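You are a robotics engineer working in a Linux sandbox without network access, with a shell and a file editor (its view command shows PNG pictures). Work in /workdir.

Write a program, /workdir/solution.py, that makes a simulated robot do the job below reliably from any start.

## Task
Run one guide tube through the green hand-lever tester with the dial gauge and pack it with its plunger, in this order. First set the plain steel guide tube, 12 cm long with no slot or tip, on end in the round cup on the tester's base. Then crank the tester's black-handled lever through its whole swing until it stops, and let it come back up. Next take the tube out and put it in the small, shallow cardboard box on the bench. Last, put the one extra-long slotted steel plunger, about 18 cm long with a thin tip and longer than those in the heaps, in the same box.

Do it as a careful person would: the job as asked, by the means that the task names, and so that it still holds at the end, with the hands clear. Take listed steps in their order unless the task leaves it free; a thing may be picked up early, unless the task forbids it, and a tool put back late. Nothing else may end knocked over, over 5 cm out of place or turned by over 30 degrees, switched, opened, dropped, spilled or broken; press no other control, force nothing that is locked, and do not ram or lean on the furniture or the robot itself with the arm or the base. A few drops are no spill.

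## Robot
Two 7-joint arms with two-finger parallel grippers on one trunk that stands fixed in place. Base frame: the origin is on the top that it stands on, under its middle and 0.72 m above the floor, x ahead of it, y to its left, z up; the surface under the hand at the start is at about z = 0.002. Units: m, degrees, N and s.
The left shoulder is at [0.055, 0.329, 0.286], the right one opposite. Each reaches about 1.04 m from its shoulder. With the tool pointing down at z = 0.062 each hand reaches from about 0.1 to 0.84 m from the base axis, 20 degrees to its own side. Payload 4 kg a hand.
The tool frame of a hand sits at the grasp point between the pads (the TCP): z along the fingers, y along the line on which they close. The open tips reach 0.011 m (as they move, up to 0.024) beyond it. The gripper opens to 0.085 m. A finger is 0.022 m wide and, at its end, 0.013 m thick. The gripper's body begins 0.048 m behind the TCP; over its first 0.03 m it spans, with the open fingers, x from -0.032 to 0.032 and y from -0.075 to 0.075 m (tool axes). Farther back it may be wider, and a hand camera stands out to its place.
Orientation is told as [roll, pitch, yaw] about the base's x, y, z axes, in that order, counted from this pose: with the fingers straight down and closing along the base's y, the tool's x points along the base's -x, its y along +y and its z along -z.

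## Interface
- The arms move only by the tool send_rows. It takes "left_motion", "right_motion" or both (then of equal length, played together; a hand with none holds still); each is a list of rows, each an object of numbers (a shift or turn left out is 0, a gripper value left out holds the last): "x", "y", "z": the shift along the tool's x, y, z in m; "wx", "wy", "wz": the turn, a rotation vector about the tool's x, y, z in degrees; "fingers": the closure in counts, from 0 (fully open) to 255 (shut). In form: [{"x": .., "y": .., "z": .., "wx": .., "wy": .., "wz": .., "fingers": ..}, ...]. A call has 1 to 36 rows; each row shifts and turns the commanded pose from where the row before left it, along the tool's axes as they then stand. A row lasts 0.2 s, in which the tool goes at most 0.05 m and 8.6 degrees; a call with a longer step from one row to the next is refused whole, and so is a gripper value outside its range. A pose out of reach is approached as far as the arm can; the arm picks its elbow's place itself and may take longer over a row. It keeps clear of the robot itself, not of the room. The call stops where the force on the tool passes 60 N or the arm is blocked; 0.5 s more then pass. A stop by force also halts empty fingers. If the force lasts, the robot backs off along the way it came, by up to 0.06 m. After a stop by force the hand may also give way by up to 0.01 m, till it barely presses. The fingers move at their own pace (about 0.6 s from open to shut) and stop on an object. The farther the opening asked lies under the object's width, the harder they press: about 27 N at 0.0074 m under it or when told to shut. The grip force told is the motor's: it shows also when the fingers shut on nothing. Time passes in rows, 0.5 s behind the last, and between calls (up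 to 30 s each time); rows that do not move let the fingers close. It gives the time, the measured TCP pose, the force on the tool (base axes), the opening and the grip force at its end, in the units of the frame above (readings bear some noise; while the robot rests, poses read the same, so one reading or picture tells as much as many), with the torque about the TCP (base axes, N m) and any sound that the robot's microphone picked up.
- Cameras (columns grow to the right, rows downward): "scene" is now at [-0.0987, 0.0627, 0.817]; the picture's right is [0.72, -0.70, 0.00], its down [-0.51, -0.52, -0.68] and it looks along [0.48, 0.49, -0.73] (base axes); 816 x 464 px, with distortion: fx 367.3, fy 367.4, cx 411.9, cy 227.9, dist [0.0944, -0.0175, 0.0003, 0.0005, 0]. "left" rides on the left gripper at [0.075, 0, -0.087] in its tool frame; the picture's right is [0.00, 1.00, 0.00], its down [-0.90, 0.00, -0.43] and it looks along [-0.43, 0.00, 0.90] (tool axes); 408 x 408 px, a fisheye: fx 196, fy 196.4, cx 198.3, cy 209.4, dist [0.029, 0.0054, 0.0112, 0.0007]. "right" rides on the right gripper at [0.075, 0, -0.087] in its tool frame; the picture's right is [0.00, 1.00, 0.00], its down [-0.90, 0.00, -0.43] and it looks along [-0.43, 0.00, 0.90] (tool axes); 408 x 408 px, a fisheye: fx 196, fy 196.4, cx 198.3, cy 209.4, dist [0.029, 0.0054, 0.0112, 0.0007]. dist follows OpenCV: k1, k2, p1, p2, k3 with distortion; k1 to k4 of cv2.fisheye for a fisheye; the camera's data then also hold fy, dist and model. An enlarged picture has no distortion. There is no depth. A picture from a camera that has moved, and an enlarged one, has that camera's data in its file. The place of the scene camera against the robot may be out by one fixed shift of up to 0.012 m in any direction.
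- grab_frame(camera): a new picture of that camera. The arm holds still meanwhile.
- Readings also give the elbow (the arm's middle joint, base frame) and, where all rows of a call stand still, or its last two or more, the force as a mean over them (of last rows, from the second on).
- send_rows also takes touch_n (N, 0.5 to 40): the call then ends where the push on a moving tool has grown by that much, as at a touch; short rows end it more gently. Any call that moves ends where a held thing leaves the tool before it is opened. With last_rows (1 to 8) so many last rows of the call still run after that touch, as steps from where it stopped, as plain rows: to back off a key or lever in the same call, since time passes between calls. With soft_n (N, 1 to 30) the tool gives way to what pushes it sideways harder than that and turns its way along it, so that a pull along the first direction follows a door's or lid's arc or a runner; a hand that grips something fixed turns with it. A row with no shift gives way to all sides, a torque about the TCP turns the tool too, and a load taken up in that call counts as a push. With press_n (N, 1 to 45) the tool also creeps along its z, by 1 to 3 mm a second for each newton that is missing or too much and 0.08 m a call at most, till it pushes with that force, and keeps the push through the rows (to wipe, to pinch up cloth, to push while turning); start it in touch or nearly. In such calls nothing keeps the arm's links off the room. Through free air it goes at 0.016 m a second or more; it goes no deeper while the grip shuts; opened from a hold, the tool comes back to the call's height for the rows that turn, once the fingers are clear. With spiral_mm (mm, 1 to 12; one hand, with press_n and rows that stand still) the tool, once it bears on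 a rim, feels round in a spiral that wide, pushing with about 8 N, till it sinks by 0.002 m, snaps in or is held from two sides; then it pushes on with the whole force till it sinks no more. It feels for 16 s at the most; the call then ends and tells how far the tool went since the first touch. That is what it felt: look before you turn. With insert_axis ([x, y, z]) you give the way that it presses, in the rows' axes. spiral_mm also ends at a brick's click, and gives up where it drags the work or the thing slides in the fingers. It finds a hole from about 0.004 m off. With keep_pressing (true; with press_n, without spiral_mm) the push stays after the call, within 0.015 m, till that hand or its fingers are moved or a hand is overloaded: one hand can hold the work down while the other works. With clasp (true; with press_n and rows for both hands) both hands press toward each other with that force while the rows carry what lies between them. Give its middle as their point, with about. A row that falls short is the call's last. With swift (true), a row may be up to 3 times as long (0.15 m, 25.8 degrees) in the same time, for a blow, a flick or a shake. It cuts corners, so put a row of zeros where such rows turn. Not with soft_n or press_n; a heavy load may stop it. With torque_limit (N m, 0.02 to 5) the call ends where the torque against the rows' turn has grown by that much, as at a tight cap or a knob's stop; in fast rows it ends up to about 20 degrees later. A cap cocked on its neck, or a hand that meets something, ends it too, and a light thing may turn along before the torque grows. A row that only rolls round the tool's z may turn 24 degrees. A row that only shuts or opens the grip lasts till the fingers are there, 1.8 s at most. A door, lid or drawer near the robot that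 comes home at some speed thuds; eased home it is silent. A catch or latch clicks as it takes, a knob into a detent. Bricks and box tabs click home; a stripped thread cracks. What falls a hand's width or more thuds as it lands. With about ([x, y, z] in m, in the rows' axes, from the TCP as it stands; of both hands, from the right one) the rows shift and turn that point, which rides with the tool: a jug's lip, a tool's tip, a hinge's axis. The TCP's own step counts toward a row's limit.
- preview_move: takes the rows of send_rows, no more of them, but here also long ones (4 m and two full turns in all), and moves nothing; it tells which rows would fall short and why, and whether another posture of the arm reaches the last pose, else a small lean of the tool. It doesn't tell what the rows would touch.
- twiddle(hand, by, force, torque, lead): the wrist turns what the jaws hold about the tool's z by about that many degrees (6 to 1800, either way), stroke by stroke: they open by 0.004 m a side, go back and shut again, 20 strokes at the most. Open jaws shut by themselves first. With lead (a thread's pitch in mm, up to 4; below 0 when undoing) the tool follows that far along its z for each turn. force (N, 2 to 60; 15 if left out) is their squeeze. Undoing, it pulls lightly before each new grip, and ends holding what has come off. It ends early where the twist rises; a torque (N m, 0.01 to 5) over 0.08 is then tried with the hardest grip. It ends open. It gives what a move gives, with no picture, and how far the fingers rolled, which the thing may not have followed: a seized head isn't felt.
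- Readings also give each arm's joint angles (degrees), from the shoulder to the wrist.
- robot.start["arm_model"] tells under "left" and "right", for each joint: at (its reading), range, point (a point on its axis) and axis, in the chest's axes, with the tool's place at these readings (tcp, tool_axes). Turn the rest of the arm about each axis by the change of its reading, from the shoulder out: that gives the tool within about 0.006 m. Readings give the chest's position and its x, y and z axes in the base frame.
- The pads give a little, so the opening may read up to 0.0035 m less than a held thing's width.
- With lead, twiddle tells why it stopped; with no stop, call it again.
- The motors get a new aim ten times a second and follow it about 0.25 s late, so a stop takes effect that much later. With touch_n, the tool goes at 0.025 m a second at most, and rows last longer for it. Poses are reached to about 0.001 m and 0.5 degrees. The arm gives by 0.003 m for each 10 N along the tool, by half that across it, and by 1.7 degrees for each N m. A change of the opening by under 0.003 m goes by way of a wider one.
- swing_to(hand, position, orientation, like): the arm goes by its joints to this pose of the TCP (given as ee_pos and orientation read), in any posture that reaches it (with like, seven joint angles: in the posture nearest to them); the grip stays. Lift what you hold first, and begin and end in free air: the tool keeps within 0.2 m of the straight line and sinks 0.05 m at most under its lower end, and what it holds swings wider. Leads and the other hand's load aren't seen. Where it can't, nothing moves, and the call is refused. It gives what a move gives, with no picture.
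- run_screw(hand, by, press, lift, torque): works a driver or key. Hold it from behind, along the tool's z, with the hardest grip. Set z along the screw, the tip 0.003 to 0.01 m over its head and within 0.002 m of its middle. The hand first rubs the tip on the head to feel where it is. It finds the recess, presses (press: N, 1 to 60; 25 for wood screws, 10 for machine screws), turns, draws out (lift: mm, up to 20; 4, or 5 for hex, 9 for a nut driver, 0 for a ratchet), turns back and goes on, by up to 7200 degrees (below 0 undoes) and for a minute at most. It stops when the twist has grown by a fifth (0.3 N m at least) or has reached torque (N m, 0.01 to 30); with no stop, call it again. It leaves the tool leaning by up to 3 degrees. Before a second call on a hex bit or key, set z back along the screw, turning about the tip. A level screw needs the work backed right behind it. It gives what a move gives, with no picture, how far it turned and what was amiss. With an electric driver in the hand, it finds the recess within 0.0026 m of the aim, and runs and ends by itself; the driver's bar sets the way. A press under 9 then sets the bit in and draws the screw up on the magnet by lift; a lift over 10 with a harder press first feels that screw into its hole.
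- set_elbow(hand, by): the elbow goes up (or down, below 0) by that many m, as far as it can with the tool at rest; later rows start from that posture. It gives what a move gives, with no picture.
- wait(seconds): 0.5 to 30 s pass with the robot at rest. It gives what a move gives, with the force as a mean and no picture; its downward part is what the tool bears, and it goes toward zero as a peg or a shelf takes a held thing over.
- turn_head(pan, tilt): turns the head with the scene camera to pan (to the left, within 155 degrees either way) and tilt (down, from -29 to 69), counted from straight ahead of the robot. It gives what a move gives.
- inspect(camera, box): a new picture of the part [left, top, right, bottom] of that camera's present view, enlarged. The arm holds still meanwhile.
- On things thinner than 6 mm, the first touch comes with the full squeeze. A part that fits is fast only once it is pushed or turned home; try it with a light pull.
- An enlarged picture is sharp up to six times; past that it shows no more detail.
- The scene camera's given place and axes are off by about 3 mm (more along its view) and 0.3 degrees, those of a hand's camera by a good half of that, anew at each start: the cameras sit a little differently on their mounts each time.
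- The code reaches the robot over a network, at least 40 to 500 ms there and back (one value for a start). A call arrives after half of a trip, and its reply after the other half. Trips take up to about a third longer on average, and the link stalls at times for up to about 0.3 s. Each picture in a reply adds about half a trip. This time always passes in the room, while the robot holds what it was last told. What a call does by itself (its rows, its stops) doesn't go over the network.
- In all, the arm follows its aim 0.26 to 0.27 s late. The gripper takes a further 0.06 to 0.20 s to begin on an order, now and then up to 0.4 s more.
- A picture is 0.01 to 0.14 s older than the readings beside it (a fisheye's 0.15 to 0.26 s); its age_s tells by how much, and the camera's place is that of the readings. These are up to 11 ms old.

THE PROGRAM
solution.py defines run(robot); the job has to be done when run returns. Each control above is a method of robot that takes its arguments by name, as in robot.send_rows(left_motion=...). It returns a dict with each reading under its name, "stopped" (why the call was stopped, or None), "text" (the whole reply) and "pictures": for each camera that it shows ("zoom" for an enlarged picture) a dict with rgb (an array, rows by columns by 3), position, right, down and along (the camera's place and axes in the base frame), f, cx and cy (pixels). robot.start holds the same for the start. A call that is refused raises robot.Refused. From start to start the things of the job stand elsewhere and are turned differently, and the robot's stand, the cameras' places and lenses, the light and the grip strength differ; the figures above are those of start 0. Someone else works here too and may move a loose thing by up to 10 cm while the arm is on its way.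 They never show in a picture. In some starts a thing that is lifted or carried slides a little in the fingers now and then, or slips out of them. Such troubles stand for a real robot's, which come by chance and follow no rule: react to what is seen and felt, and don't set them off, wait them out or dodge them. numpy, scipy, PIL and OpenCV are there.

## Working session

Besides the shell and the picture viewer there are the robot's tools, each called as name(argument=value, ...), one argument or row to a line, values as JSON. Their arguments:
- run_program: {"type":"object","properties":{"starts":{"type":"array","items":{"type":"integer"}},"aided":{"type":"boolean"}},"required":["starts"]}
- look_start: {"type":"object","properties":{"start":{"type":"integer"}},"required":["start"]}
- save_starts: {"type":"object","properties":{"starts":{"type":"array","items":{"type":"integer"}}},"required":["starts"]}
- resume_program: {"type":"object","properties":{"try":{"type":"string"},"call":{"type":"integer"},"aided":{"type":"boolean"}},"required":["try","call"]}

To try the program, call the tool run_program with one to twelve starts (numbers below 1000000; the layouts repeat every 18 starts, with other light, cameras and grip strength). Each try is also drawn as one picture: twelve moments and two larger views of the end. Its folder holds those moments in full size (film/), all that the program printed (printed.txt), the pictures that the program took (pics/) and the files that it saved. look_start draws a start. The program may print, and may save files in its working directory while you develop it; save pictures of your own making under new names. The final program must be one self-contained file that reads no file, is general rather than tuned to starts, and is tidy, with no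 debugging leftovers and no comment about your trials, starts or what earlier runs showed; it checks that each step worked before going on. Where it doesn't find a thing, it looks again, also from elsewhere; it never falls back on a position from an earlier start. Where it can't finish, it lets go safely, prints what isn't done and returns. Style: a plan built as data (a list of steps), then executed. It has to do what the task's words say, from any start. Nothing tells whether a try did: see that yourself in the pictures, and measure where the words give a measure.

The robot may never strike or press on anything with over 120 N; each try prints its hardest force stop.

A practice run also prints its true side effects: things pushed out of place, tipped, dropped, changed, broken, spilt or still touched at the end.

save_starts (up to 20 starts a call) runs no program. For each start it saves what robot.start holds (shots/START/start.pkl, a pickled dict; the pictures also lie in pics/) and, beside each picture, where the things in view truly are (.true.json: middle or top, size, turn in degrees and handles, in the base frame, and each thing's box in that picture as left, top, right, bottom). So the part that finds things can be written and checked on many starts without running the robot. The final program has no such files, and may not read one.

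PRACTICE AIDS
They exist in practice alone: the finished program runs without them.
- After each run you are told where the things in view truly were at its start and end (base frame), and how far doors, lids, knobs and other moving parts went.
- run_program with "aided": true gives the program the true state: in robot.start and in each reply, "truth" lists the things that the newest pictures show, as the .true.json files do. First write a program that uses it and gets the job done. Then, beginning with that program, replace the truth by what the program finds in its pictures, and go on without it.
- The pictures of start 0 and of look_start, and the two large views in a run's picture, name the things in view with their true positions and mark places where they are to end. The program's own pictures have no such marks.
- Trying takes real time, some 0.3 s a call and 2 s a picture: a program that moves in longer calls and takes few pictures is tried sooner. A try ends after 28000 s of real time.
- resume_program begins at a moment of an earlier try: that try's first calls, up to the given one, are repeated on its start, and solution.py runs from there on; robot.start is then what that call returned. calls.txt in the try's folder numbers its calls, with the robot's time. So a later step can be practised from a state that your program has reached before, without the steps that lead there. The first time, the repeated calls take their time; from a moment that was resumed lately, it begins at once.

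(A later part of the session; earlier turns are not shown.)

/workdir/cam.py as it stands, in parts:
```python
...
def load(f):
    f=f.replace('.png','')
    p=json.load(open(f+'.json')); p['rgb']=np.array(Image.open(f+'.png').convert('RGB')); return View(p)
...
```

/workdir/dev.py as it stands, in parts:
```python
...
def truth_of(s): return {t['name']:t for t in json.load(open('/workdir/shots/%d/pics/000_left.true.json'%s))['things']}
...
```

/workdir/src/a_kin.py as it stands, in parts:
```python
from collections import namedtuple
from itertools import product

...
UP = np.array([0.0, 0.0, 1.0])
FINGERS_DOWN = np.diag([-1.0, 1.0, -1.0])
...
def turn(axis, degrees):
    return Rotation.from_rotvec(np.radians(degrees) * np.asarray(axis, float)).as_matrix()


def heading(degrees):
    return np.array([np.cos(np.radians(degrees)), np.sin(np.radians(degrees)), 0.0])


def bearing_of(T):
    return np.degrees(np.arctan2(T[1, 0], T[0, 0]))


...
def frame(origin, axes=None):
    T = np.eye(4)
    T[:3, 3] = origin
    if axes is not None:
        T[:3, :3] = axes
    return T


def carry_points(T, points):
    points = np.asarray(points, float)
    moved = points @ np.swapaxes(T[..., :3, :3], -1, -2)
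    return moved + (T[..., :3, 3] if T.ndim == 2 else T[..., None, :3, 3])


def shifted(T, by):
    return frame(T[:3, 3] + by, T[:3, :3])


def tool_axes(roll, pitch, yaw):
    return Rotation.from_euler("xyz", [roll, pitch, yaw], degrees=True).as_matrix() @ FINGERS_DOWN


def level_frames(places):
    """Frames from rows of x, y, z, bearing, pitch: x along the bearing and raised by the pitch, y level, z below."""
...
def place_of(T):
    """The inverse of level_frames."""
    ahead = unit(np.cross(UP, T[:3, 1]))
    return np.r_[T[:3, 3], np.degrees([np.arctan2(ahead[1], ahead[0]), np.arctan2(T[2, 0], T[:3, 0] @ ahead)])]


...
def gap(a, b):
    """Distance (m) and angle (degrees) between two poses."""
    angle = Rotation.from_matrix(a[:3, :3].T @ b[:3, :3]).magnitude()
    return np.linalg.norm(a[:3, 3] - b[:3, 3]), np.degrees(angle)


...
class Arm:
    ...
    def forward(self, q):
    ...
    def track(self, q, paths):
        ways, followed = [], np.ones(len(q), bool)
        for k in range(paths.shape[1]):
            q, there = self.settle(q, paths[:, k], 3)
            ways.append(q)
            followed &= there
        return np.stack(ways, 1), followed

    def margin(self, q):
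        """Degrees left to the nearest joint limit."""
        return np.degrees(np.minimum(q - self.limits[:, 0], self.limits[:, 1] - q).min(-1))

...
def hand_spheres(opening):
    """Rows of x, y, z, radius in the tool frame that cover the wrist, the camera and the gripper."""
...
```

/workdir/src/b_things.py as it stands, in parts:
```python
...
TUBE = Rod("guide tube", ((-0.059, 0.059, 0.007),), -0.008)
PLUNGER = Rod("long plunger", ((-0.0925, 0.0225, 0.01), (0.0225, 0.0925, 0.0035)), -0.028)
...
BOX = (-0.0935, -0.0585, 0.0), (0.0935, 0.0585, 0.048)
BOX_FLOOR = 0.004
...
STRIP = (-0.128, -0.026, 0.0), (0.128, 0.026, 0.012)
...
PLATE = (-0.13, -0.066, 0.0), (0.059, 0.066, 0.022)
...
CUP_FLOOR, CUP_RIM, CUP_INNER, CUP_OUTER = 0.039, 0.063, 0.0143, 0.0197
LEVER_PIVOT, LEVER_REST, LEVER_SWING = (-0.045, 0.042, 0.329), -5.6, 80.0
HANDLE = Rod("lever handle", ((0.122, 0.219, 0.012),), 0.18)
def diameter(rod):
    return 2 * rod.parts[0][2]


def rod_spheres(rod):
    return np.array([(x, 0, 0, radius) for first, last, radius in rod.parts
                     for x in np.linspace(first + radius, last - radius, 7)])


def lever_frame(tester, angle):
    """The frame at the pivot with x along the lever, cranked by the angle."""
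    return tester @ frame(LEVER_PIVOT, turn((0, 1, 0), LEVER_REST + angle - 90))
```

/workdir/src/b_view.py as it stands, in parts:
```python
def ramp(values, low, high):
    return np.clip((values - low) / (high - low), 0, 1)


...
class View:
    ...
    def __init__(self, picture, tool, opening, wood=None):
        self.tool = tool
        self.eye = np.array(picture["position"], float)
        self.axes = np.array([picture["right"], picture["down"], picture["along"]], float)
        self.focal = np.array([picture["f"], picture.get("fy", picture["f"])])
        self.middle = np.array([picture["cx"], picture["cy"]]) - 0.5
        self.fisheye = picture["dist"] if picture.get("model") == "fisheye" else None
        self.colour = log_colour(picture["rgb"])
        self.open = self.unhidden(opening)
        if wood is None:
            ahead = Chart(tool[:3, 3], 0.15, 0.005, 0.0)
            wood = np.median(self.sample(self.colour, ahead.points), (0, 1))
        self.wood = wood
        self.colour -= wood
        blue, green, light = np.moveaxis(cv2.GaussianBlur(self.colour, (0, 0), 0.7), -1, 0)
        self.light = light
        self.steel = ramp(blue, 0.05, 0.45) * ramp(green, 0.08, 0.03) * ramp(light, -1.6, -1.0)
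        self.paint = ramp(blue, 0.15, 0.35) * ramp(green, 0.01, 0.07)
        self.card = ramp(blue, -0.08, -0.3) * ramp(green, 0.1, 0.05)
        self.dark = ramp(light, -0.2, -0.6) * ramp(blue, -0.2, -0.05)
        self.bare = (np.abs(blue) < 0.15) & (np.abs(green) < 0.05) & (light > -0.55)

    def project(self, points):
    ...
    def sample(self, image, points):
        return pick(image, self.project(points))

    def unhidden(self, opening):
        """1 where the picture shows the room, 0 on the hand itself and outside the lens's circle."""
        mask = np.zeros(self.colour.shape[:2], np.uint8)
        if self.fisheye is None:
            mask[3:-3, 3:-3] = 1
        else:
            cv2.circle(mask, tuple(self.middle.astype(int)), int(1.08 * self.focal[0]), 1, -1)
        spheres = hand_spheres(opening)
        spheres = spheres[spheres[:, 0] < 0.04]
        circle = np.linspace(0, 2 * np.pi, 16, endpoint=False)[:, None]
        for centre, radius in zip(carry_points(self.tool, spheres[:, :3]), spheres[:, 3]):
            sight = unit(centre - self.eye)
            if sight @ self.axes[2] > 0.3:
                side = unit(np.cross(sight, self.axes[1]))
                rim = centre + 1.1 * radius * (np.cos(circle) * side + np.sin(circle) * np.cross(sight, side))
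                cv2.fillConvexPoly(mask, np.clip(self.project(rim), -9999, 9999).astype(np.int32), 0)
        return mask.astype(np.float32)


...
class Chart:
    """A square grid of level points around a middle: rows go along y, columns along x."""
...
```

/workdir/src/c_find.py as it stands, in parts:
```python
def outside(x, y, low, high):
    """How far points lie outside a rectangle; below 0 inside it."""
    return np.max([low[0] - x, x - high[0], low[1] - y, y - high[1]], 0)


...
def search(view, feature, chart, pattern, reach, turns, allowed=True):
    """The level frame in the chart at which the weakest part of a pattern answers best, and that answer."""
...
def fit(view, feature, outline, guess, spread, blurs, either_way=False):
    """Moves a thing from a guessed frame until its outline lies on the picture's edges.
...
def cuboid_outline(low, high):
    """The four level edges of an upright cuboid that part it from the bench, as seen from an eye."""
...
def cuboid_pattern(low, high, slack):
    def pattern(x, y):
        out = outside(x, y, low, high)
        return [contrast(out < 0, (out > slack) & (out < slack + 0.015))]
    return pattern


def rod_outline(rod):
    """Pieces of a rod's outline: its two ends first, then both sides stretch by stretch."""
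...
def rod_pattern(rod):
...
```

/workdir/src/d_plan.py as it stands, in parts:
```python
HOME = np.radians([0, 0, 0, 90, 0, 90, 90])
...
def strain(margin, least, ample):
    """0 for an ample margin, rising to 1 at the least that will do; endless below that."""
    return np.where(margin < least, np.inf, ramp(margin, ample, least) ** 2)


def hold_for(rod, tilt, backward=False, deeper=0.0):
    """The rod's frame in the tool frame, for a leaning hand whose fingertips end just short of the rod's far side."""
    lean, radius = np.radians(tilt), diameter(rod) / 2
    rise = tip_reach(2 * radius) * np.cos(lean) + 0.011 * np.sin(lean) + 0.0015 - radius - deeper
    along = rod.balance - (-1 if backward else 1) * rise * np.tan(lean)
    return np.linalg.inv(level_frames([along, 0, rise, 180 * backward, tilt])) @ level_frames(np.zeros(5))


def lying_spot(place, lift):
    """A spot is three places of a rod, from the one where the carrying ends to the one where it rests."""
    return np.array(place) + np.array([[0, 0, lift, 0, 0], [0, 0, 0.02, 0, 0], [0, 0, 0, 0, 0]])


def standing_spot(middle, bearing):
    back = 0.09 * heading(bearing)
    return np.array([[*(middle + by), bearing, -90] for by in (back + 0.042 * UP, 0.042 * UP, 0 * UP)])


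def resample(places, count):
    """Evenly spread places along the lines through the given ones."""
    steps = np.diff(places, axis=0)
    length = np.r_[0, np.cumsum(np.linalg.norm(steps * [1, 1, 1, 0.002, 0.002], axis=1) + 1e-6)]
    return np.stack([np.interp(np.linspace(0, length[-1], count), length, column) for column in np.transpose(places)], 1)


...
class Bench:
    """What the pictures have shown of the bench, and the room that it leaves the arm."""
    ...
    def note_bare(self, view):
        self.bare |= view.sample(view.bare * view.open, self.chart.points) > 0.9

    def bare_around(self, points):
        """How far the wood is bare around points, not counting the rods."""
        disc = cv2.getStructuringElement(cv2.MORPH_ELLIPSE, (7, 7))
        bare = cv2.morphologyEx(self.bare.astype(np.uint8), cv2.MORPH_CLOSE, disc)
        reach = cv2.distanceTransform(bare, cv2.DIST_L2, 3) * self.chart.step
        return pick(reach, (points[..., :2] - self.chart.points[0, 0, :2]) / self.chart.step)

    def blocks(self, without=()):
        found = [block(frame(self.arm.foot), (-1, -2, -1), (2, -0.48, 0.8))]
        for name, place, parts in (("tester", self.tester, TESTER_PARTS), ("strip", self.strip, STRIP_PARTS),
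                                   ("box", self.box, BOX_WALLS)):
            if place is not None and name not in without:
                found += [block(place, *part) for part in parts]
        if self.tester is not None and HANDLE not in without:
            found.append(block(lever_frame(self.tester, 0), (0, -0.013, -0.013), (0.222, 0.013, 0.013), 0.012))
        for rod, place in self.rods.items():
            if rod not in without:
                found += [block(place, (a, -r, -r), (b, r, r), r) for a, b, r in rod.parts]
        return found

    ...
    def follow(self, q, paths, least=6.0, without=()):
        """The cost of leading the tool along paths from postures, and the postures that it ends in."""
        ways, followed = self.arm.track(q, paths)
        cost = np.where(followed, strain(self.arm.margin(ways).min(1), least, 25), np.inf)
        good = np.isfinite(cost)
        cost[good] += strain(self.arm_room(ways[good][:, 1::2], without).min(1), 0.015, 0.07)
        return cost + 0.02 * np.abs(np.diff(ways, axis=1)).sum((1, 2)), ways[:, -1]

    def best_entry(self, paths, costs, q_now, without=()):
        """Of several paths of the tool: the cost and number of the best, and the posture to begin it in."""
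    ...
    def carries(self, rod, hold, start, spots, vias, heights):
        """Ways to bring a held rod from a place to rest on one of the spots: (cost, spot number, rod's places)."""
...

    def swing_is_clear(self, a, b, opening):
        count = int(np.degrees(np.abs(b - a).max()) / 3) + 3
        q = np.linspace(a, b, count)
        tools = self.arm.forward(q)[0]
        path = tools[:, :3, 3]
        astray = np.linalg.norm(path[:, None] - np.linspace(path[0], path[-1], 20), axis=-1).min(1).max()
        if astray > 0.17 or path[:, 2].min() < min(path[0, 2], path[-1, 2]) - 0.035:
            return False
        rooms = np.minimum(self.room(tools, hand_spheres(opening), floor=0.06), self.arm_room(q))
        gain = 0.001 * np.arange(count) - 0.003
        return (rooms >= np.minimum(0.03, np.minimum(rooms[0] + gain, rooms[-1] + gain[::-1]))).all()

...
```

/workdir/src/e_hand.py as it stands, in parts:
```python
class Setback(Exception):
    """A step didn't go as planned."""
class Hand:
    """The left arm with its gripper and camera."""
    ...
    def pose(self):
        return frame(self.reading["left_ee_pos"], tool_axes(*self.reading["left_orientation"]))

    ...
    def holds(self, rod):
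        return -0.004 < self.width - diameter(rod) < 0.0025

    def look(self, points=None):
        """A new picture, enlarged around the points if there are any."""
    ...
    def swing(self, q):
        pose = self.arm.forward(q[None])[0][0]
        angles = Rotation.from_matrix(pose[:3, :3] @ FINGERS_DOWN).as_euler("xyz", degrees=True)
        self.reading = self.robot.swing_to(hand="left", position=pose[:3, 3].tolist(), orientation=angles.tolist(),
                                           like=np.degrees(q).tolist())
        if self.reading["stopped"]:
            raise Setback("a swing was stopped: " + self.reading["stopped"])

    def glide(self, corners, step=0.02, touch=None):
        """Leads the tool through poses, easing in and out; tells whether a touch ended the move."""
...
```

```bash
cd /workdir; sed -i 's/self.arm_room(ways\[good\]\[:, 1::2\], without)/self.arm_room(ways[good][:, ::-2], without)/; /^FINGER_GAP/d' src/d_plan.py
python3 - <<'E'
s=open('src/b_view.py').read()
s=s.replace('''        self.light = light
        self.steel = ramp(blue, 0.05, 0.45) * ramp(green, 0.08, 0.03) * ramp(light, -1.6, -1.0)
''','''        self.blue, self.light = blue, light
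        self.steel = ramp(blue, 0.05, 0.45) * ramp(green, 0.08, 0.03) * ramp(light, -1.6, -1.0)
''')
s=s.replace("self.dark = ramp(light, -0.2, -0.6) * ramp(blue, -0.2, -0.05)","self.dark = ramp(light, -0.2, -0.6) * ramp(blue, -0.2, -0.05) * ramp(green, 0.0, -0.04)")
s=s.replace('''    def unhidden(self, opening):''','''    def cover(self, points):
        """1 inside the convex outline of the points, 0 elsewhere."""
        mask = np.zeros(self.colour.shape[:2], np.float32)
        pixels = np.clip(self.project(points).reshape(-1, 2), -9999, 9999)
        return cv2.fillConvexPoly(mask, cv2.convexHull(pixels.round().astype(np.int32)), 1)

    def unhidden(self, opening):''')
s=s.replace('''        mask = np.zeros(self.colour.shape[:2], np.uint8)
        if self.fisheye is None:''','''        mask = np.zeros(self.colour.shape[:2], np.float32)
        if self.fisheye is None:''')
s=s.replace('''                cv2.fillConvexPoly(mask, np.clip(self.project(rim), -9999, 9999).astype(np.int32), 0)
        return mask.astype(np.float32)''','''                mask *= 1 - self.cover(rim)
        return mask''')
s=s.replace("centre + 1.1 * radius","centre + 1.15 * radius")
open('src/b_view.py','w').write(s)
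E
cat >> src/c_find.py <<'E'


def corners_of(place, low, high):
    return carry_points(place, list(product(*zip(low, high))))


def rod_ends(rod, place):
    return carry_points(place, [(rod.parts[0][0], 0, 0), (rod.parts[-1][1], 0, 0)])


def beyond(place, cuboid, points):
    """How far points lie outside a cuboid's ground plan."""
    x, y, _ = np.moveaxis(carry_points(np.linalg.inv(place), points), -1, 0)
    return outside(x, y, *cuboid)


def spot_tester(view, middle):
    place, answer = search(view, view.paint, Chart(middle, 0.5, 0.005, PLATE[1][2]), tester_pattern, 0.18, range(0, 360, 6))
    if answer > 0.35:
        return fit(view, view.paint, cuboid_outline(*PLATE), place, (0.006, 0.006, 0, 0, 0, 3), (3, 1.5, 1))[0]


def spot_strip(view, middle):
    place, answer = search(view, view.dark, Chart(middle, 0.45, 0.005, 0.01), cuboid_pattern(*STRIP, 0.006), 0.16, range(0, 180, 5))
    if answer > 0.35:
        return fit(view, view.dark, cuboid_outline(*STRIP), place, (0.006, 0.004, 0, 0, 0, 3), (2, 1))[0]


def spot_box(view, middle, reach):
    chart = Chart(middle, reach + 0.14, 0.005, 0.035)
    place, answer = search(view, view.card, chart, cuboid_pattern(*BOX, 0.015), 0.16, range(0, 180, 6),
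                           np.linalg.norm(chart.points - middle, axis=-1) < reach)
    if answer > 0.35:
        place, drops = fit(view, view.card, cuboid_outline(*BOX), place, (0.012, 0.012, 0, 0, 0, 6), (8, 4, 2, 1))
        if np.sort(drops)[1] > 0.1 or min(drops[:2].max(), drops[2:].max()) > 0.25:
            return place


def spot_rod(view, rod, middle, reach, bench, hidden=()):
    """The level frame of a lying rod within reach of a point; the (rod, frame) pairs in hidden are left aside."""
    steel, radius = view.steel, diameter(rod) / 2
    if bench.box is not None:
        inside = view.cover(corners_of(bench.box, (-0.088, -0.053, 0.004), (0.088, 0.053, 0.04)))
        steel = np.maximum(steel, inside * ramp(view.blue, -0.15, 0.35))
    for other, place in hidden:
        for first, last, r in other.parts:
            steel = steel * (1 - view.cover(corners_of(place, (first - 0.003, -r - 0.001, -r / 2), (last + 0.003, r + 0.001, r / 2))))
    chart = Chart(middle, reach + 0.11, 0.003, radius)
    place, answer = search(view, steel, chart, rod_pattern(rod), 0.115, range(0, 180 * len(rod.parts), 5),
                           np.linalg.norm(chart.points - middle, axis=-1) < reach)
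    if answer < 0.22:
        return None
    centre = place[:3, 3] + radius * UP
    centre += (view.eye - centre) * bench.support(centre) / (view.eye - centre)[2]
    guess = level_frames([*centre, bearing_of(place), 0])
    return fit(view, steel, rod_outline(rod), guess, (0.005, 0.003, 0, 0, 0, 3), (3, 1.5, 1))[0]
E
python3 - <<'E'
s=open('src/d_plan.py').read()
s=s.replace('''    def blocks(self, without=()):''','''    def support(self, point):
        """The height of what a rod lies on at this point."""
        if self.box is not None and beyond(self.box, BOX, point) < 0:
            return BOX_FLOOR
        return PLATE[1][2] if beyond(self.tester, PLATE, point) < 0 else 0.0

    def blocks(self, without=()):''')
s=s.replace('''    def swing_is_clear(self''','''    def box_spots(self, rod):
        """The plunger fits only along a diagonal of the box; the tube goes along a long wall, out of its way."""
        x, y, angle = (-0.022, 0.024, 12.0) if rod is TUBE else (0.001, -0.001, 28.0)
        spots = []
        for side, end in product((1, -1), (1, -1)):
            middle = carry_points(self.box, (end * x, end * side * y, BOX_FLOOR + diameter(rod) / 2))
            place = np.r_[middle, bearing_of(self.box) + side * angle + 90 - 90 * end, 0]
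            rest = level_frames(place)
            crowding = min(self.room(rest, rod_spheres(rod), {rod, "box"}, -1),
                           self.room(rest, np.array([(rod.balance, s * 0.017, 0, 0.01) for s in (-1, 1)]), {rod, "box"}, -1))
            spots.append((lying_spot(place, 0.1), 3 * ramp(crowding, 0.004, -0.012)))
        return spots

    def free_spots(self, rod, near):
        """Spots on bare wood from which a rod is easily picked up again, the nearest first."""
        points = self.chart.points[::6, ::6].reshape(-1, 3) + diameter(rod) / 2 * UP
        reach = np.linalg.norm(points - self.arm.foot, axis=1)
        points = points[(reach > 0.27) & (reach < 0.55) & (self.bare_around(points) > 0.05)]
        places = np.array([[*point, near[3] + by, 0] for point in points for by in (0, -45, 45, -90, 90)]).reshape(-1, 5)
        frames = level_frames(places)
        room = np.minimum(self.room(frames, rod_spheres(rod), {rod}, -1),
                          self.bare_around(carry_points(frames, rod_spheres(rod)[:, :3])).min(1) + 0.02)
        cost = strain(room, 0.04, 0.08) + np.linalg.norm((places - near) * [3, 3, 0, 0.003, 0], axis=1)
        return [(lying_spot(places[k], 0.05), cost[k]) for k in np.argsort(cost)[:8] if np.isfinite(cost[k])]

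    def swing_is_clear(self''')
open('src/d_plan.py','w').write(s)
E
cat > src/f_job.py <<'E'


CAMERA, SIGHT = np.array([0.075, 0, -0.087]), np.array([-0.3, 0, 0.954])
VIAS = [(0, 0)] + [far * heading(angle)[:2] for far in (0.06, 0.12) for angle in range(0, 360, 60)]
HEIGHTS = (0.05, 0.08, 0.11, 0.14, 0.18)


class Job:
    """The skills that the plan is made of."""

    def __init__(self, robot):
        self.robot, self.hand = robot, Hand(robot)
        self.bench = Bench(self.hand.arm)
        self.middle = self.bench.chart.points.mean((0, 1))
        self.load = None
        self.cup_bearing = self.cup_posture = self.empty_cup = None
        self.cranked = False

    def travel(self, goal):
        if goal is None:
            raise Setback("the arm can't get there")
        for refusals in range(6):
            routes = self.bench.routes(self.hand.q, goal, self.hand.width)
            route = next(islice(routes, refusals, None), None)
            if route is None:
                break
            try:
                for q in route:
                    self.hand.swing(q)
                return
            except self.robot.Refused:
                continue
        raise Setback("there is no clear way for the arm")

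    def look_down(self, target, far):
        """A picture of the bench from about that far above the target."""
        tilts = np.repeat([17, 0, 35, 55], 12)
        poses = level_frames([(0, 0, 0, 30 * k, tilt) for k, tilt in enumerate(tilts)])
        poses[:, :3, 3] = target * [1, 1, 0] - poses[:, :3, :3] @ (CAMERA + far * SIGHT)
        sight = [(*(CAMERA + share * far * SIGHT), -0.02) for share in np.linspace(0, 0.6, 6)]
        room = self.bench.room(poses, np.vstack([hand_spheres(0.085), sight]))
        cost = strain(room, 0.04, 0.08) + np.abs(tilts - 17) / 30
        self.travel(self.bench.best_entry(poses[:, None], cost, self.hand.q)[2])
        self.hand.grip(0.085)
        view = self.hand.look()
        self.bench.note_bare(view)
        return view

    def seek(self, name, spot, near=None):
        """Looks for a thing where it was last seen, then from several other places."""
        looks = [] if near is None else [(near, 0.32, 0.2), (near, 0.45, 0.35)]
        looks += [(self.middle + by, 0.45, 0.3) for by in ((0, 0, 0), (0.15, -0.1, 0), (-0.1, -0.15, 0), (0.15, 0.15, 0))]
        for target, far, reach in looks:
            try:
                place = spot(self.look_down(target, far), target, reach)
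            except Setback:
                continue
            if place is not None:
                return place
        raise Setback(f"the {name} is nowhere to be seen")

    def spot_rod(self, rod, view, middle, reach):
        """The plunger's body is much like the tube, so it is found first and left aside when the tube is wanted."""
        rods = self.bench.rods
        if rod is PLUNGER:
            return spot_rod(view, rod, middle, reach, self.bench)
        plunger = spot_rod(view, PLUNGER, middle, reach + 0.04, self.bench)
        if plunger is not None:
            rods[PLUNGER] = plunger
        return spot_rod(view, rod, middle, reach, self.bench, [(PLUNGER, rods[PLUNGER])] if PLUNGER in rods else [])

    def find_rod(self, rod):
        near = self.bench.rods[rod][:3, 3] if rod in self.bench.rods else None
        self.bench.rods[rod] = self.seek(rod.name, partial(self.spot_rod, rod), near)

    def find_box(self):
        self.bench.box = self.seek("box", spot_box, None if self.bench.box is None else self.bench.box[:3, 3])

    def survey(self):
        bench, view = self.bench, self.hand.first_view
        bench.note_bare(view)
        bench.tester = spot_tester(view, self.middle)
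        if bench.tester is None:
            bench.tester = self.seek("tester", lambda view, target, reach: spot_tester(view, target))
        bench.strip = spot_strip(view, self.middle)
        bench.box = spot_box(view, self.middle, 0.45)
        tube = self.spot_rod(TUBE, view, self.middle, 0.35)
        if tube is not None:
            bench.rods[TUBE] = tube
        self.measure_cup()

    def cup_middle(self):
        return carry_points(self.bench.tester, (CUP_FLOOR + TUBE.parts[0][1]) * UP)

    def look_at_cup(self):
        self.travel(self.cup_posture)
        self.hand.grip(0.085)
        return self.hand.look(corners_of(self.bench.tester, (-0.04, -0.04, 0.04), (0.04, 0.04, 0.17)))

    def measure_cup(self):
        """Chooses the side from which to work at the cup, and measures the tester from there."""
        bench, grip = self.bench, np.linalg.inv(hold_for(TUBE, 20))
        bearings = bearing_of(bench.tester) + np.arange(-105, 106, 10)
        spots = [standing_spot(self.cup_middle(), bearing) for bearing in bearings]
        paths = level_frames([resample([spot[0] + [0, 0, 0.06, 0, 0], *spot], 9) for spot in spots]) @ grip
        cost = strain(bench.room(paths, hand_spheres(0.06)).min(1), 0.005, 0.03)
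        _, choice, self.cup_posture = bench.best_entry(paths, cost, HOME)
        view = self.look_at_cup()
        tester = fit(view, view.light, rim_outline, bench.tester, (0.006, 0.006, 0.002, 0, 0, 0), (6, 3, 1.5))
        if tester[1].mean() < 0.2:
            raise Setback("the cup's rim can't be made out")
        wide = self.hand.look()
        plate, _ = fit(wide, ramp(wide.blue, 0.1, 0.4), cuboid_outline(*PLATE), tester[0], (0.002, 0.002, 0.002, 0, 0, 1), (2, 1))
        bench.tester = frame(tester[0][:3, 3] * [1, 1, 0], plate[:3, :3])
        self.cup_bearing, self.empty_cup = bearings[choice], view

    def cup_spots(self, rod):
        return [(standing_spot(self.cup_middle(), self.cup_bearing + by), abs(by) / 30) for by in (0, -10, 10)]

    def tube_stands(self):
        """Compares the cup with its picture when empty."""
        view, empty = self.look_at_cup(), self.empty_cup
        place, seen = standing_tube(view, empty, level_frames([*self.cup_middle(), self.cup_bearing, -90]))
        if seen:
            self.bench.rods[TUBE] = place
        return seen

    def grips(self, rod):
        """Ways to take a rod from where it is: (hold, spot)."""
        place = place_of(self.bench.rods[rod])
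        if place[4] < -80:
            return [(hold_for(rod, tilt, deeper=0.005), standing_spot(place[:3], self.cup_bearing + by))
                    for tilt in (20, 10) for by in (0, -10, 10)]
        if rod is TUBE:
            return [(hold_for(rod, tilt), lying_spot(place + [0, 0, 0, by, 0], 0.07)) for tilt in (20, 10, 30) for by in (0, 180)]
        return [(hold_for(rod, tilt, backward), lying_spot(place, 0.07)) for tilt in (0, 10, 20, 30, 40) for backward in (0, 1)]

    def choose_grip(self, rod, spots):
        """The grip from which the rod can be brought to one of the spots, and the posture to begin it in."""
        bench, paths, costs, grips = self.bench, [], [], []
        for hold, spot in self.grips(rod) if spots else []:
            grip, entry = np.linalg.inv(hold), resample([*spot, *spot[::-1]], 9)
            room = bench.room(level_frames(entry) @ grip, hand_spheres(diameter(rod) + 0.02), {rod}).min()
            if room < 0.001:
                continue
            cost, _, ways = bench.carries(rod, hold, spot[0], spots, VIAS[:1], HEIGHTS[-1:])
            paths += [level_frames(np.vstack([entry, way])) @ grip for way in ways]
            costs += list(cost + 2 * strain(room, 0.001, 0.012) + abs(hold[2, 0]))
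            grips += [(hold, spot)] * len(ways)
        cost, choice, q = bench.best_entry(np.array(paths), np.array(costs), self.hand.q)
        return (*grips[choice], q) if np.isfinite(cost) else None

    def pick_up(self, rod, spots_for):
        """Takes the rod; tells whether the grip suits the wanted spots, or only serves to lay the rod down elsewhere."""
        hand, bench = self.hand, self.bench
        for _ in range(4):
            planned = bench.rods[rod]
            choice = direct = self.choose_grip(rod, spots_for(rod))
            choice = choice or self.choose_grip(rod, bench.free_spots(rod, place_of(planned)))
            if choice is None:
                raise Setback(f"the hand can't get at the {rod.name}")
            hold, spot, q = choice
            self.travel(q)
            if spot[-1, 4] < -80:
                break
            hand.grip(0.06)
            seen = self.spot_rod(rod, hand.look(), planned[:3, 3], 0.13)
            if seen is None:
                self.find_rod(rod)
                continue
            bench.rods[rod] = seen
            place = place_of(seen)
            period = 360 / (3 - len(rod.parts))
            place[3] -= period * round((place[3] - spot[-1, 3]) / period)
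            if np.abs((place - spot[-1]) / [0.012, 0.012, 0.012, 6, 6]).max() < 1:
                spot = lying_spot(place, spot[0, 2] - spot[-1, 2])
                break
        else:
            raise Setback(f"the {rod.name} doesn't stay where it is seen")
        poses = level_frames(spot) @ np.linalg.inv(hold)
        hand.grip(diameter(rod) + 0.02)
        if hand.glide(poses[:2], 0.005, touch=4) or hand.glide(poses[2:], 0.003, touch=4):
            if gap(hand.pose, poses[2])[0] > 0.005:
                raise Setback(f"the hand met something on its way to the {rod.name}")
        hand.grip(0)
        if not hand.holds(rod):
            raise Setback(f"the fingers missed the {rod.name}")
        self.load = rod, hold
        self.carry(spot[1::-1], 0.012)
        return direct is not None

    def carry(self, places, step=0.018, touch=None):
        rod, hold = self.load
        try:
            touched = self.hand.glide(level_frames(places) @ np.linalg.inv(hold), step, touch)
        finally:
            self.bench.rods[rod] = self.hand.pose @ hold
        if not self.hand.holds(rod):
            raise Setback(f"the {rod.name} slipped out of the fingers")
        return touched

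    def bring_over(self, spots):
        """Carries the load to where the best of the spots begins; gives that spot and whether the way was a short one."""
        rod, hold = self.load
        start = place_of(self.hand.pose @ hold)
        if not spots:
            raise Setback(f"there is no room for the {rod.name}")
        cost, index, ways = self.bench.carries(rod, hold, start, spots, VIAS, HEIGHTS)
        for batch in np.array_split(np.argsort(cost), 1 + len(cost) // 130):
            paths = level_frames(ways[batch]) @ np.linalg.inv(hold)
            total = cost[batch] + self.bench.follow(np.tile(self.hand.q, (len(batch), 1)), paths, least=2.5)[0]
            if np.isfinite(total.min()):
                best = batch[total.argmin()]
                spot = spots[index[best]][0]
                self.carry(ways[best, 1:24])
                far, angle = gap(*level_frames([start, spot[0]]))
                return spot, far < 0.015 and angle < 8
        raise Setback(f"there is no clear way for the {rod.name}")

    def lower(self, spot):
        """Lowers the load onto the spot until it touches; tells how far above its rest it then is."""
        rod, _ = self.load
        down = np.array([0, 0, 1, 0, 0])
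        if not self.carry([spot[1], spot[2] + 0.012 * down], 0.005, touch=3):
            self.carry([spot[2] - 0.008 * down], 0.0012, touch=2.5)
        return self.bench.rods[rod][2, 3] - spot[2, 2]

    def let_go(self, spot):
        rod, hold = self.load
        self.load = None
        self.hand.grip(diameter(rod) + 0.008)
        if spot[-1, 4] < -80:
            self.hand.grip(0.05)
        self.hand.glide(level_frames(spot[1::-1]) @ np.linalg.inv(hold), 0.012)

    def set_aside(self):
        rod, hold = self.load
        spot, _ = self.bring_over(self.bench.free_spots(rod, place_of(self.hand.pose @ hold)))
        self.lower(spot)
        self.let_go(spot)

    def fetch(self, rod, spots_for):
        """Gets the rod into the hand, first shifting it to an easier place if no grip leads to the spots."""
        for _ in range(3):
            if self.pick_up(rod, spots_for):
                return
            self.set_aside()
        raise Setback(f"no grip on the {rod.name} leads to its place")

    def stand_tube(self):
        self.find_rod(TUBE)
        self.fetch(TUBE, self.cup_spots)
        spot, _ = self.bring_over(self.cup_spots(TUBE))
        for aside in (0, 0.006, -0.006):
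            shifted_spot = spot + [*(aside * heading(spot[0, 3])), 0, 0]
            self.carry(shifted_spot[1:2], 0.012)
            if self.lower(shifted_spot) < 0.014:
                self.let_go(shifted_spot)
                return
            self.carry(shifted_spot[1:2], 0.012)
        self.carry(spot[:1], 0.012)
        raise Setback("the tube doesn't go into the cup")

    def handle_is_up(self):
        rest = lever_frame(self.bench.tester, 0)
        view = self.hand.look(corners_of(rest, (0.11, -0.03, -0.03), (0.24, 0.03, 0.03)))
        place, drops = fit(view, ramp(view.light, -0.6, -1.6), rod_outline(HANDLE), rest, (0.003, 0.003, 0.003, 0, 0, 0), (6, 3))
        return np.median(drops) > 0.05 and gap(place, rest)[0] < 0.012

    def crank(self):
        hand, bench = self.hand, self.bench
        grips = np.array([frame((HANDLE.balance, 0, 0), turn((1, 0, 0), roll) @ turn((0, 1, 0), tilt)) @ frame(0.003 * UP)
                          for roll in range(-120, 121, 15) for tilt in (0, -20)])
        arc = np.array([lever_frame(bench.tester, angle) for angle in np.linspace(0, LEVER_SWING + 4, 13)])
        paths = np.array([[arc[0] @ grip @ frame(-0.09 * UP), *(arc @ grip)] for grip in grips])
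        cost = strain(bench.room(paths, hand_spheres(0.05), {HANDLE}).min(1), 0.01, 0.04)
        _, choice, q = bench.best_entry(paths, cost, hand.q, {HANDLE})
        self.travel(q)
        hand.grip(0.07)
        if not self.handle_is_up():
            raise Setback("the lever's handle isn't where it should be")
        if hand.glide(paths[choice, 1:2], 0.005, touch=5):
            raise Setback("the hand met something on its way to the lever")
        hand.grip(0)
        try:
            if not hand.holds(HANDLE):
                raise Setback("the fingers missed the lever's handle")
            self.swing_lever(np.linalg.inv(arc[0]) @ hand.pose)
        finally:
            hand.grip(0.07)
            hand.glide([hand.pose @ frame(-0.09 * UP)])

    def swing_lever(self, grip):
        """Pulls the gripped lever down until its stop is felt, and leads it back up."""
        hand, tester = self.hand, self.bench.tester

        def angle():
            x, _, z = carry_points(np.linalg.inv(lever_frame(tester, 0)), hand.pose[:3, 3])
            return np.degrees(np.arctan2(grip[2, 3], grip[0, 3]) - np.arctan2(z, x))

        def lead(to, step, touch=None):
            angles = np.linspace(angle(), to, int(abs(to - angle()) / 2) + 2)[1:]
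            return hand.glide([lever_frame(tester, degrees) @ grip for degrees in angles], step, touch)

        try:
            lead(LEVER_SWING - 10, 0.012)
            for _ in range(3):
                stopped = lead(LEVER_SWING + 10, 0.002, touch=10)
                self.cranked = stopped and angle() > LEVER_SWING - 2 and hand.holds(HANDLE)
                if self.cranked or not stopped:
                    break
        finally:
            lead(6, 0.012)
            lead(0.5, 0.003, touch=5)

    def lever_done(self):
        return self.cranked and self.handle_is_up()

    def pack(self, rod):
        self.find_box()
        if not (rod is TUBE and self.tube_stands()):
            self.find_rod(rod)
        self.fetch(rod, self.bench.box_spots)
        for _ in range(6):
            spot, settled = self.bring_over(self.bench.box_spots(rod))
            if settled:
                if self.lower(spot) < 0.02:
                    self.let_go(spot)
                    return
                self.carry(spot[:1], 0.012)
            box = spot_box(self.hand.look(), self.bench.box[:3, 3], 0.2)
            if box is None:
                raise Setback("the box isn't where it was")
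            self.bench.box = box
        raise Setback(f"the {rod.name} doesn't go into the box")

    def packed(self, *rods):
        self.find_box()
        box, view = self.bench.box, self.hand.look()
        for rod in rods:
            place = self.spot_rod(rod, view, box[:3, 3], 0.12)
            if place is None:
                return False
            self.bench.rods[rod] = place
            if beyond(box, BOX, rod_ends(rod, place)).max() > 0.002:
                return False
        return True

    def recover(self):
        """Leaves the hand empty and clear of things."""
        hand = self.hand
        if self.load and hand.holds(self.load[0]):
            try:
                self.set_aside()
            except Setback:
                if hand.holds(self.load[0]):
                    hand.glide([shifted(hand.pose, -0.25 * UP)], 0.004, touch=3)
        self.load = None
        hand.grip(max(hand.width + 0.01, 0.03) if hand.width < 0.07 else 0.085)
        if self.bench.room(hand.pose, hand_spheres(hand.width), floor=0.03) < 0.03:
            hand.glide([hand.pose @ frame(-0.07 * UP)], 0.005, touch=8)


Step = namedtuple("Step", "words act check")
PLAN = [
    Step("find the tester and its cup", Job.survey, lambda job: job.empty_cup is not None),
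    Step("set the guide tube on end in the cup", Job.stand_tube, Job.tube_stands),
    Step("crank the lever to its stop and let it come back up", Job.crank, Job.lever_done),
    Step("put the guide tube in the box", lambda job: job.pack(TUBE), lambda job: job.packed(TUBE)),
    Step("put the long plunger in the box", lambda job: job.pack(PLUNGER), lambda job: job.packed(PLUNGER, TUBE)),
]
ATTEMPTS = 5


def attempt(job, step):
    try:
        step.act(job)
        if step.check(job):
            return True
        print(f"{step.words}: the check failed")
    except (Setback, job.robot.Refused) as trouble:
        print(f"{step.words}: {trouble}")
    try:
        job.recover()
    except (Setback, job.robot.Refused) as trouble:
        print(f"while letting go: {trouble}")
    return False


def run(robot):
    job = Job(robot)
    for number, step in enumerate(PLAN):
        if not any(attempt(job, step) for _ in range(ATTEMPTS)):
            print("Not done: " + "; ".join(left.words for left in PLAN[number:]))
            return
        print("Done: " + step.words)
E
cat >> src/c_find.py <<'E'


def standing_tube(view, empty, guess):
    """Where the tube stands, and whether it does, from what has changed since the picture of the empty cup."""
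    across, _, toward = guess[:3, [1, 0, 2]].T
    rows, columns = np.mgrid[:len(view.open), :len(view.open)]
    rays = np.dstack([(np.dstack([columns, rows]) - view.middle) / view.focal, np.ones_like(rows)]) @ view.axes
    points = view.eye + rays * ((guess[:3, 3] - view.eye) @ toward / (rays @ toward))[..., None]
    change = view.colour - empty.sample(empty.colour, points)
    change = cv2.GaussianBlur(change - np.median(change, (0, 1)), (0, 0), 1.0)
    change = ramp(np.linalg.norm(change * [1, 2, 1], axis=-1), 0.03, 0.2).astype(np.float32) * empty.sample(empty.open, points)
    view.change = change
    place, drops = fit(view, change, rod_outline(TUBE), guess, (0.001, 0.004, 0, 0, 0, 0.5), (8, 4, 2))
    top = carry_points(place, [(x, y, 0) for x in np.linspace(-0.056, -0.046, 6) for y in np.linspace(-0.005, 0.005, 6)])
    view.fill = [view.sample(change, top + by * across).mean() for by in (0, -0.016, 0.016)]
    return place, view.fill[0] - min(view.fill[1:]) > 0.25
E
sed -i 's/^from itertools import product/from functools import partial\nfrom itertools import islice, product/' src/a_kin.py
cat > src/z_dev.py <<'E'


# ---------------------------------------------------------------- development logging
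import sys, time
from PIL import Image
LOG = open("log.txt", "w")
def log(*a):
    print(*a, file=LOG); LOG.flush()
np.set_printoptions(precision=4, suppress=True, linewidth=220)
TRUE = {}
class Spy:
    def __init__(self, robot):
        self.robot, self.start, self.Refused, self.n = robot, robot.start, robot.Refused, 0
        self.note("start", robot.start, {})
    def note(self, name, r, kw):
        std = ("stopped", "text", "truth", "pictures", "chest position", "chest axes", "head pan, tilt", "time_s", "arm_model")
        extra = {k: v for k, v in r.items() if k not in std and not k.startswith(("left_", "right_")) and "allow a turn" not in k}
        if "left_ee_pos" in r:
            self.pose = frame(r["left_ee_pos"], tool_axes(*r["left_orientation"]))
            if name not in ("grab_frame", "inspect"):
                log("%3d %-9s t%.1f" % (self.n, name, r["time_s"]), r["left_ee_pos"], r["left_orientation"], "w", r["left_grip_width"], "F", r["left_ft_force"],
                    "q", np.round(r["left_joint angles"]).astype(int), (r["stopped"] or "")[:70], extra or "")
        if name in ("grab_frame", "inspect"):
            log("%3d %s" % (self.n, name))
        for t in r.get("truth", []):
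            if t["name"] in ("guide tube", "long plunger", "pack box", "tester's cup"):
                c = t.get("centre", t.get("top")); key = (c, t["yaw"], t.get("tilt"))
                if TRUE.get(t["name"]) != key:
                    log("        TRUE", t["name"], key, "in tool", carry_points(np.linalg.inv(self.pose), c))
                TRUE[t["name"]] = key
            if t["name"] == "tester lever" and abs(t["now"]) > 0.3:
                log("        TRUE lever", t["now"])
    def __getattr__(self, name):
        def call(**kw):
            self.n += 1
            try:
                r = getattr(self.robot, name)(**kw)
            except self.Refused as e:
                log("REFUSED", name, e); raise
            self.note(name, r, kw)
            return r
        return call
def show(x):
    if isinstance(x, np.ndarray) and x.shape == (4, 4):
        return "[%.4f %.4f %.4f b%.1f p%.1f]" % (*x[:3, 3], bearing_of(x), np.degrees(np.arcsin(np.clip(x[2, 0], -1, 1))))
    if isinstance(x, (tuple, list)):
        return "(" + " ".join(show(v) for v in x) + ")"
    if isinstance(x, np.ndarray):
        return str(x.round(3).tolist()) if x.size < 20 else "~"
    return "%.3f" % x if isinstance(x, float) else str(x)
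def traced(owner, name):
    f = owner[name] if isinstance(owner, dict) else getattr(owner, name)
    def g(*a, **k):
        t = time.process_time(); r = f(*a, **k)
        log("      >", name, *[x.name for x in a if isinstance(x, Rod)], show(r), "%.1fs" % (time.process_time() - t))
        if name == "standing_tube":
            log("        fill", show(a[0].fill)); Image.fromarray((a[0].change * 255).astype(np.uint8)).save("change_%d.png" % (time.process_time() * 10))
        return r
    owner.__setitem__(name, g) if isinstance(owner, dict) else setattr(owner, name, g)
for name in ("search", "fit", "standing_tube"):
    traced(globals(), name)
for name in ("choose_grip", "bring_over", "lower", "handle_is_up", "packed", "spot_rod"):
    traced(Job, name)
_lower = Job.lower
def lower(self, spot):
    rod, hold = self.load
    place = self.hand.pose @ hold
    log("      HOLD", rod.name, show(hold))
    self.hand.look(corners_of(place, (rod.parts[0][0] - .012, -.01, 0), (rod.parts[-1][1] + .012, .01, 0)))
    for end in rod_ends(rod, place):
        self.hand.look(np.array([end + .014 * place[:3, 0], end - .014 * place[:3, 0]]))
    return _lower(self, spot)
Job.lower = lower
_run, _print = run, print
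def print(*a, **k):
    if "file" not in k: log("####", *a)
    _print(*a, **k)
def run(robot):
    _run(Spy(robot))
E
cat > build.sh <<'E'
#!/bin/bash
cd /workdir; cat src/a_kin.py src/b_things.py src/b_view.py src/c_find.py src/d_plan.py src/e_hand.py src/f_job.py > solution.py
for f in "$@"; do cat src/$f.py >> solution.py; done
E
chmod +x build.sh
cat > fake.py <<'E'
# offline stand-in: kinematics only, perception replaced by truth
from dev import *
class Fake:
    class Refused(Exception): pass
    def __init__(s,n):
        s.start=pickle.load(open('shots/%d/start.pkl'%n,'rb')); s.arm=Arm(s.start,'left'); s.q=np.radians(s.start['left_joint angles']); s.w=.085; s.thing=0; s.t=0; s.minm=99
    def read(s):
        T=s.arm.forward(s.q[None])[0][0]
        return {'left_ee_pos':T[:3,3],'left_orientation':Rotation.from_matrix(T[:3,:3]@FINGERS_DOWN).as_euler('xyz',degrees=True),'left_joint angles':np.degrees(s.q),'left_grip_width':s.w,'stopped':None}
    def swing_to(s,like,**k):
        d=np.abs(np.radians(like)-s.q).max(); s.t+=np.degrees(d)/20+.5; s.q=np.radians(like); r=s.read()
        if s.verbose: print('   swing',np.round(like),r['left_ee_pos'].round(3),r['left_orientation'].round())
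        return r
    def send_rows(s,left_motion,**k):
        T=s.arm.forward(s.q[None])[0][0]; P=[]
        for r in left_motion:
            if 'fingers' in r: s.w=max(s.thing if s.w>s.thing else 0,.085*(1-r['fingers']/255))
            T=T@frame([r.get(a,0) for a in 'xyz'],Rotation.from_rotvec([r.get('w'+a,0) for a in 'xyz'],degrees=True).as_matrix()); P.append(T)
        W,ok=s.arm.track(s.q[None],np.array(P)[None]); s.q=W[0,-1]; s.t+=.2*len(P)+.5; r=s.read(); m=s.arm.margin(W).min(); s.minm=min(s.minm,m)
        if s.verbose and len(P)>1: print('   rows',len(P),np.degrees(s.q).round(),r['left_ee_pos'].round(3),r['left_orientation'].round(),'margin %.0f'%m)
        return r
def setup(n,verbose=False):
    R=Fake(n); R.verbose=verbose; job=Job(R); T=truth_of(n); b=job.bench; cup=np.array(T["tester's cup"]['top'])*[1,1,0]
    b.tester=frame(cup); b.strip=frame(cup+[.123,-.2465,0],turn(UP,90)); b.box=frame(np.array(T['pack box']['top'])*[1,1,0],turn(UP,T['pack box']['yaw']))
    b.rods={TUBE:level_frames([*T['guide tube']['centre'],0,0]),PLUNGER:level_frames([*T['long plunger']['centre'],90,0])}
    b.note_bare(job.hand.first_view)
    job.hand.look=lambda *a: job.hand.first_view
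    job.spot_rod=lambda rod,*a: b.rods[rod]
    job.handle_is_up=lambda: True
    globals().update(spot_box=lambda *a: b.box, fit=lambda v,f,o,g,*a:(g,np.ones(4)), standing_tube=lambda v,e,g:(g,True))
    import dev; dev.spot_box=spot_box; dev.fit=fit; dev.standing_tube=standing_tube
    cg=job.choose_grip
    def choose(rod,spots):
        R.thing=diameter(rod); t=time.time(); r=cg(rod,spots)
        print('  grip',rod.name,r and ('tilt %.0f back %d'%(np.degrees(np.arcsin(abs(r[0][2,0]))),r[0][0,0]<0),r[1][-1].round(3).tolist(),np.degrees(r[2]).round().tolist()),'%.1fs'%(time.time()-t))
        return r
    job.choose_grip=choose
    return R,job
if __name__=='__main__':
    for n in map(int,sys.argv[2:]):
        R,job=setup(n,sys.argv[1]=='v'); t0=time.time(); print('start',n)
        try:
            job.measure_cup(); print('  cup bearing',job.cup_bearing,np.degrees(job.cup_posture).round())
            job.stand_tube(); job.tube_stands(); R.thing=.024; job.crank(); job.pack(TUBE); job.packed(TUBE); job.pack(PLUNGER); job.packed(TUBE)
        except Setback as e: print('  SETBACK',e)
        print('  robot time %.0f cpu %.0f margin %.0f'%(R.t,time.time()-t0,R.minm),[place_of(np.linalg.inv(job.bench.box)@p).round(3).tolist() for p in job.bench.rods.values()])
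E
python3 fake.py v 2
```

```text
start 2
   swing [-14.   6.  -8.  88.  -7.  75. -32.] [0.481 0.339 0.385] [  13.    6. -141.]
   swing [ 9. 51. 19. 88. 36. 92. 39.] [0.388 0.557 0.216] [ -0. -70. 135.]
  cup bearing -45.0 [ 9. 51. 19. 88. 36. 92. 39.]
   swing [-18.   9.   0. 119. -12.  66. 145.] [0.313 0.348 0.215] [-0. 17. 60.]Traceback (most recent call last):
  File "/workdir/fake.py", line 44, in <module>
    job.stand_tube(); job.tube_stands(); R.thing=.024; job.crank(); job.pack(TUBE); job.packed(TUBE); job.pack(PLUNGER); job.packed(TUBE)
    ~~~~~~~~~~~~~~^^
  File "/workdir/src/f_job.py", line 252, in stand_tube
    self.fetch(TUBE, self.cup_spots)
    ~~~~~~~~~~^^^^^^^^^^^^^^^^^^^^^^
  File "/workdir/src/f_job.py", line 245, in fetch
    if self.pick_up(rod, spots_for):
       ~~~~~~~~~~~~^^^^^^^^^^^^^^^^
  File "/workdir/src/f_job.py", line 158, in pick_up
    choice = direct = self.choose_grip(rod, spots_for(rod))
                      ~~~~~~~~~~~~~~~~^^^^^^^^^^^^^^^^^^^^^
  File "/workdir/fake.py", line 34, in choose
    R.thing=diameter(rod); t=time.time(); r=cg(rod,spots)
                                            ~~^^^^^^^^^^^
  File "/workdir/src/f_job.py", line 146, in choose_grip
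    cost, _, ways = bench.carries(rod, hold, spot[0], spots, VIAS[:1], HEIGHTS[-1:])
                    ~~~~~~~~~~~~~^^^^^^^^^^^^^^^^^^^^^^^^^^^^^^^^^^^^^^^^^^^^^^^^^^^
  File "/workdir/src/d_plan.py", line 121, in carries
    ways = np.array([crossing(start, spots[k][0][0], via, height, long_way) for k, via, height, long_way in options])
                     ~~~~~~~~^^^^^^^^^^^^^^^^^^^^^^^^^^^^^^^^^^^^^^^^^^^^^^
  File "/workdir/src/d_plan.py", line 38, in crossing
    swing = wrap(end[3] - start[3])
TypeError: wrap() missing 1 required positional argument: 'p'
```

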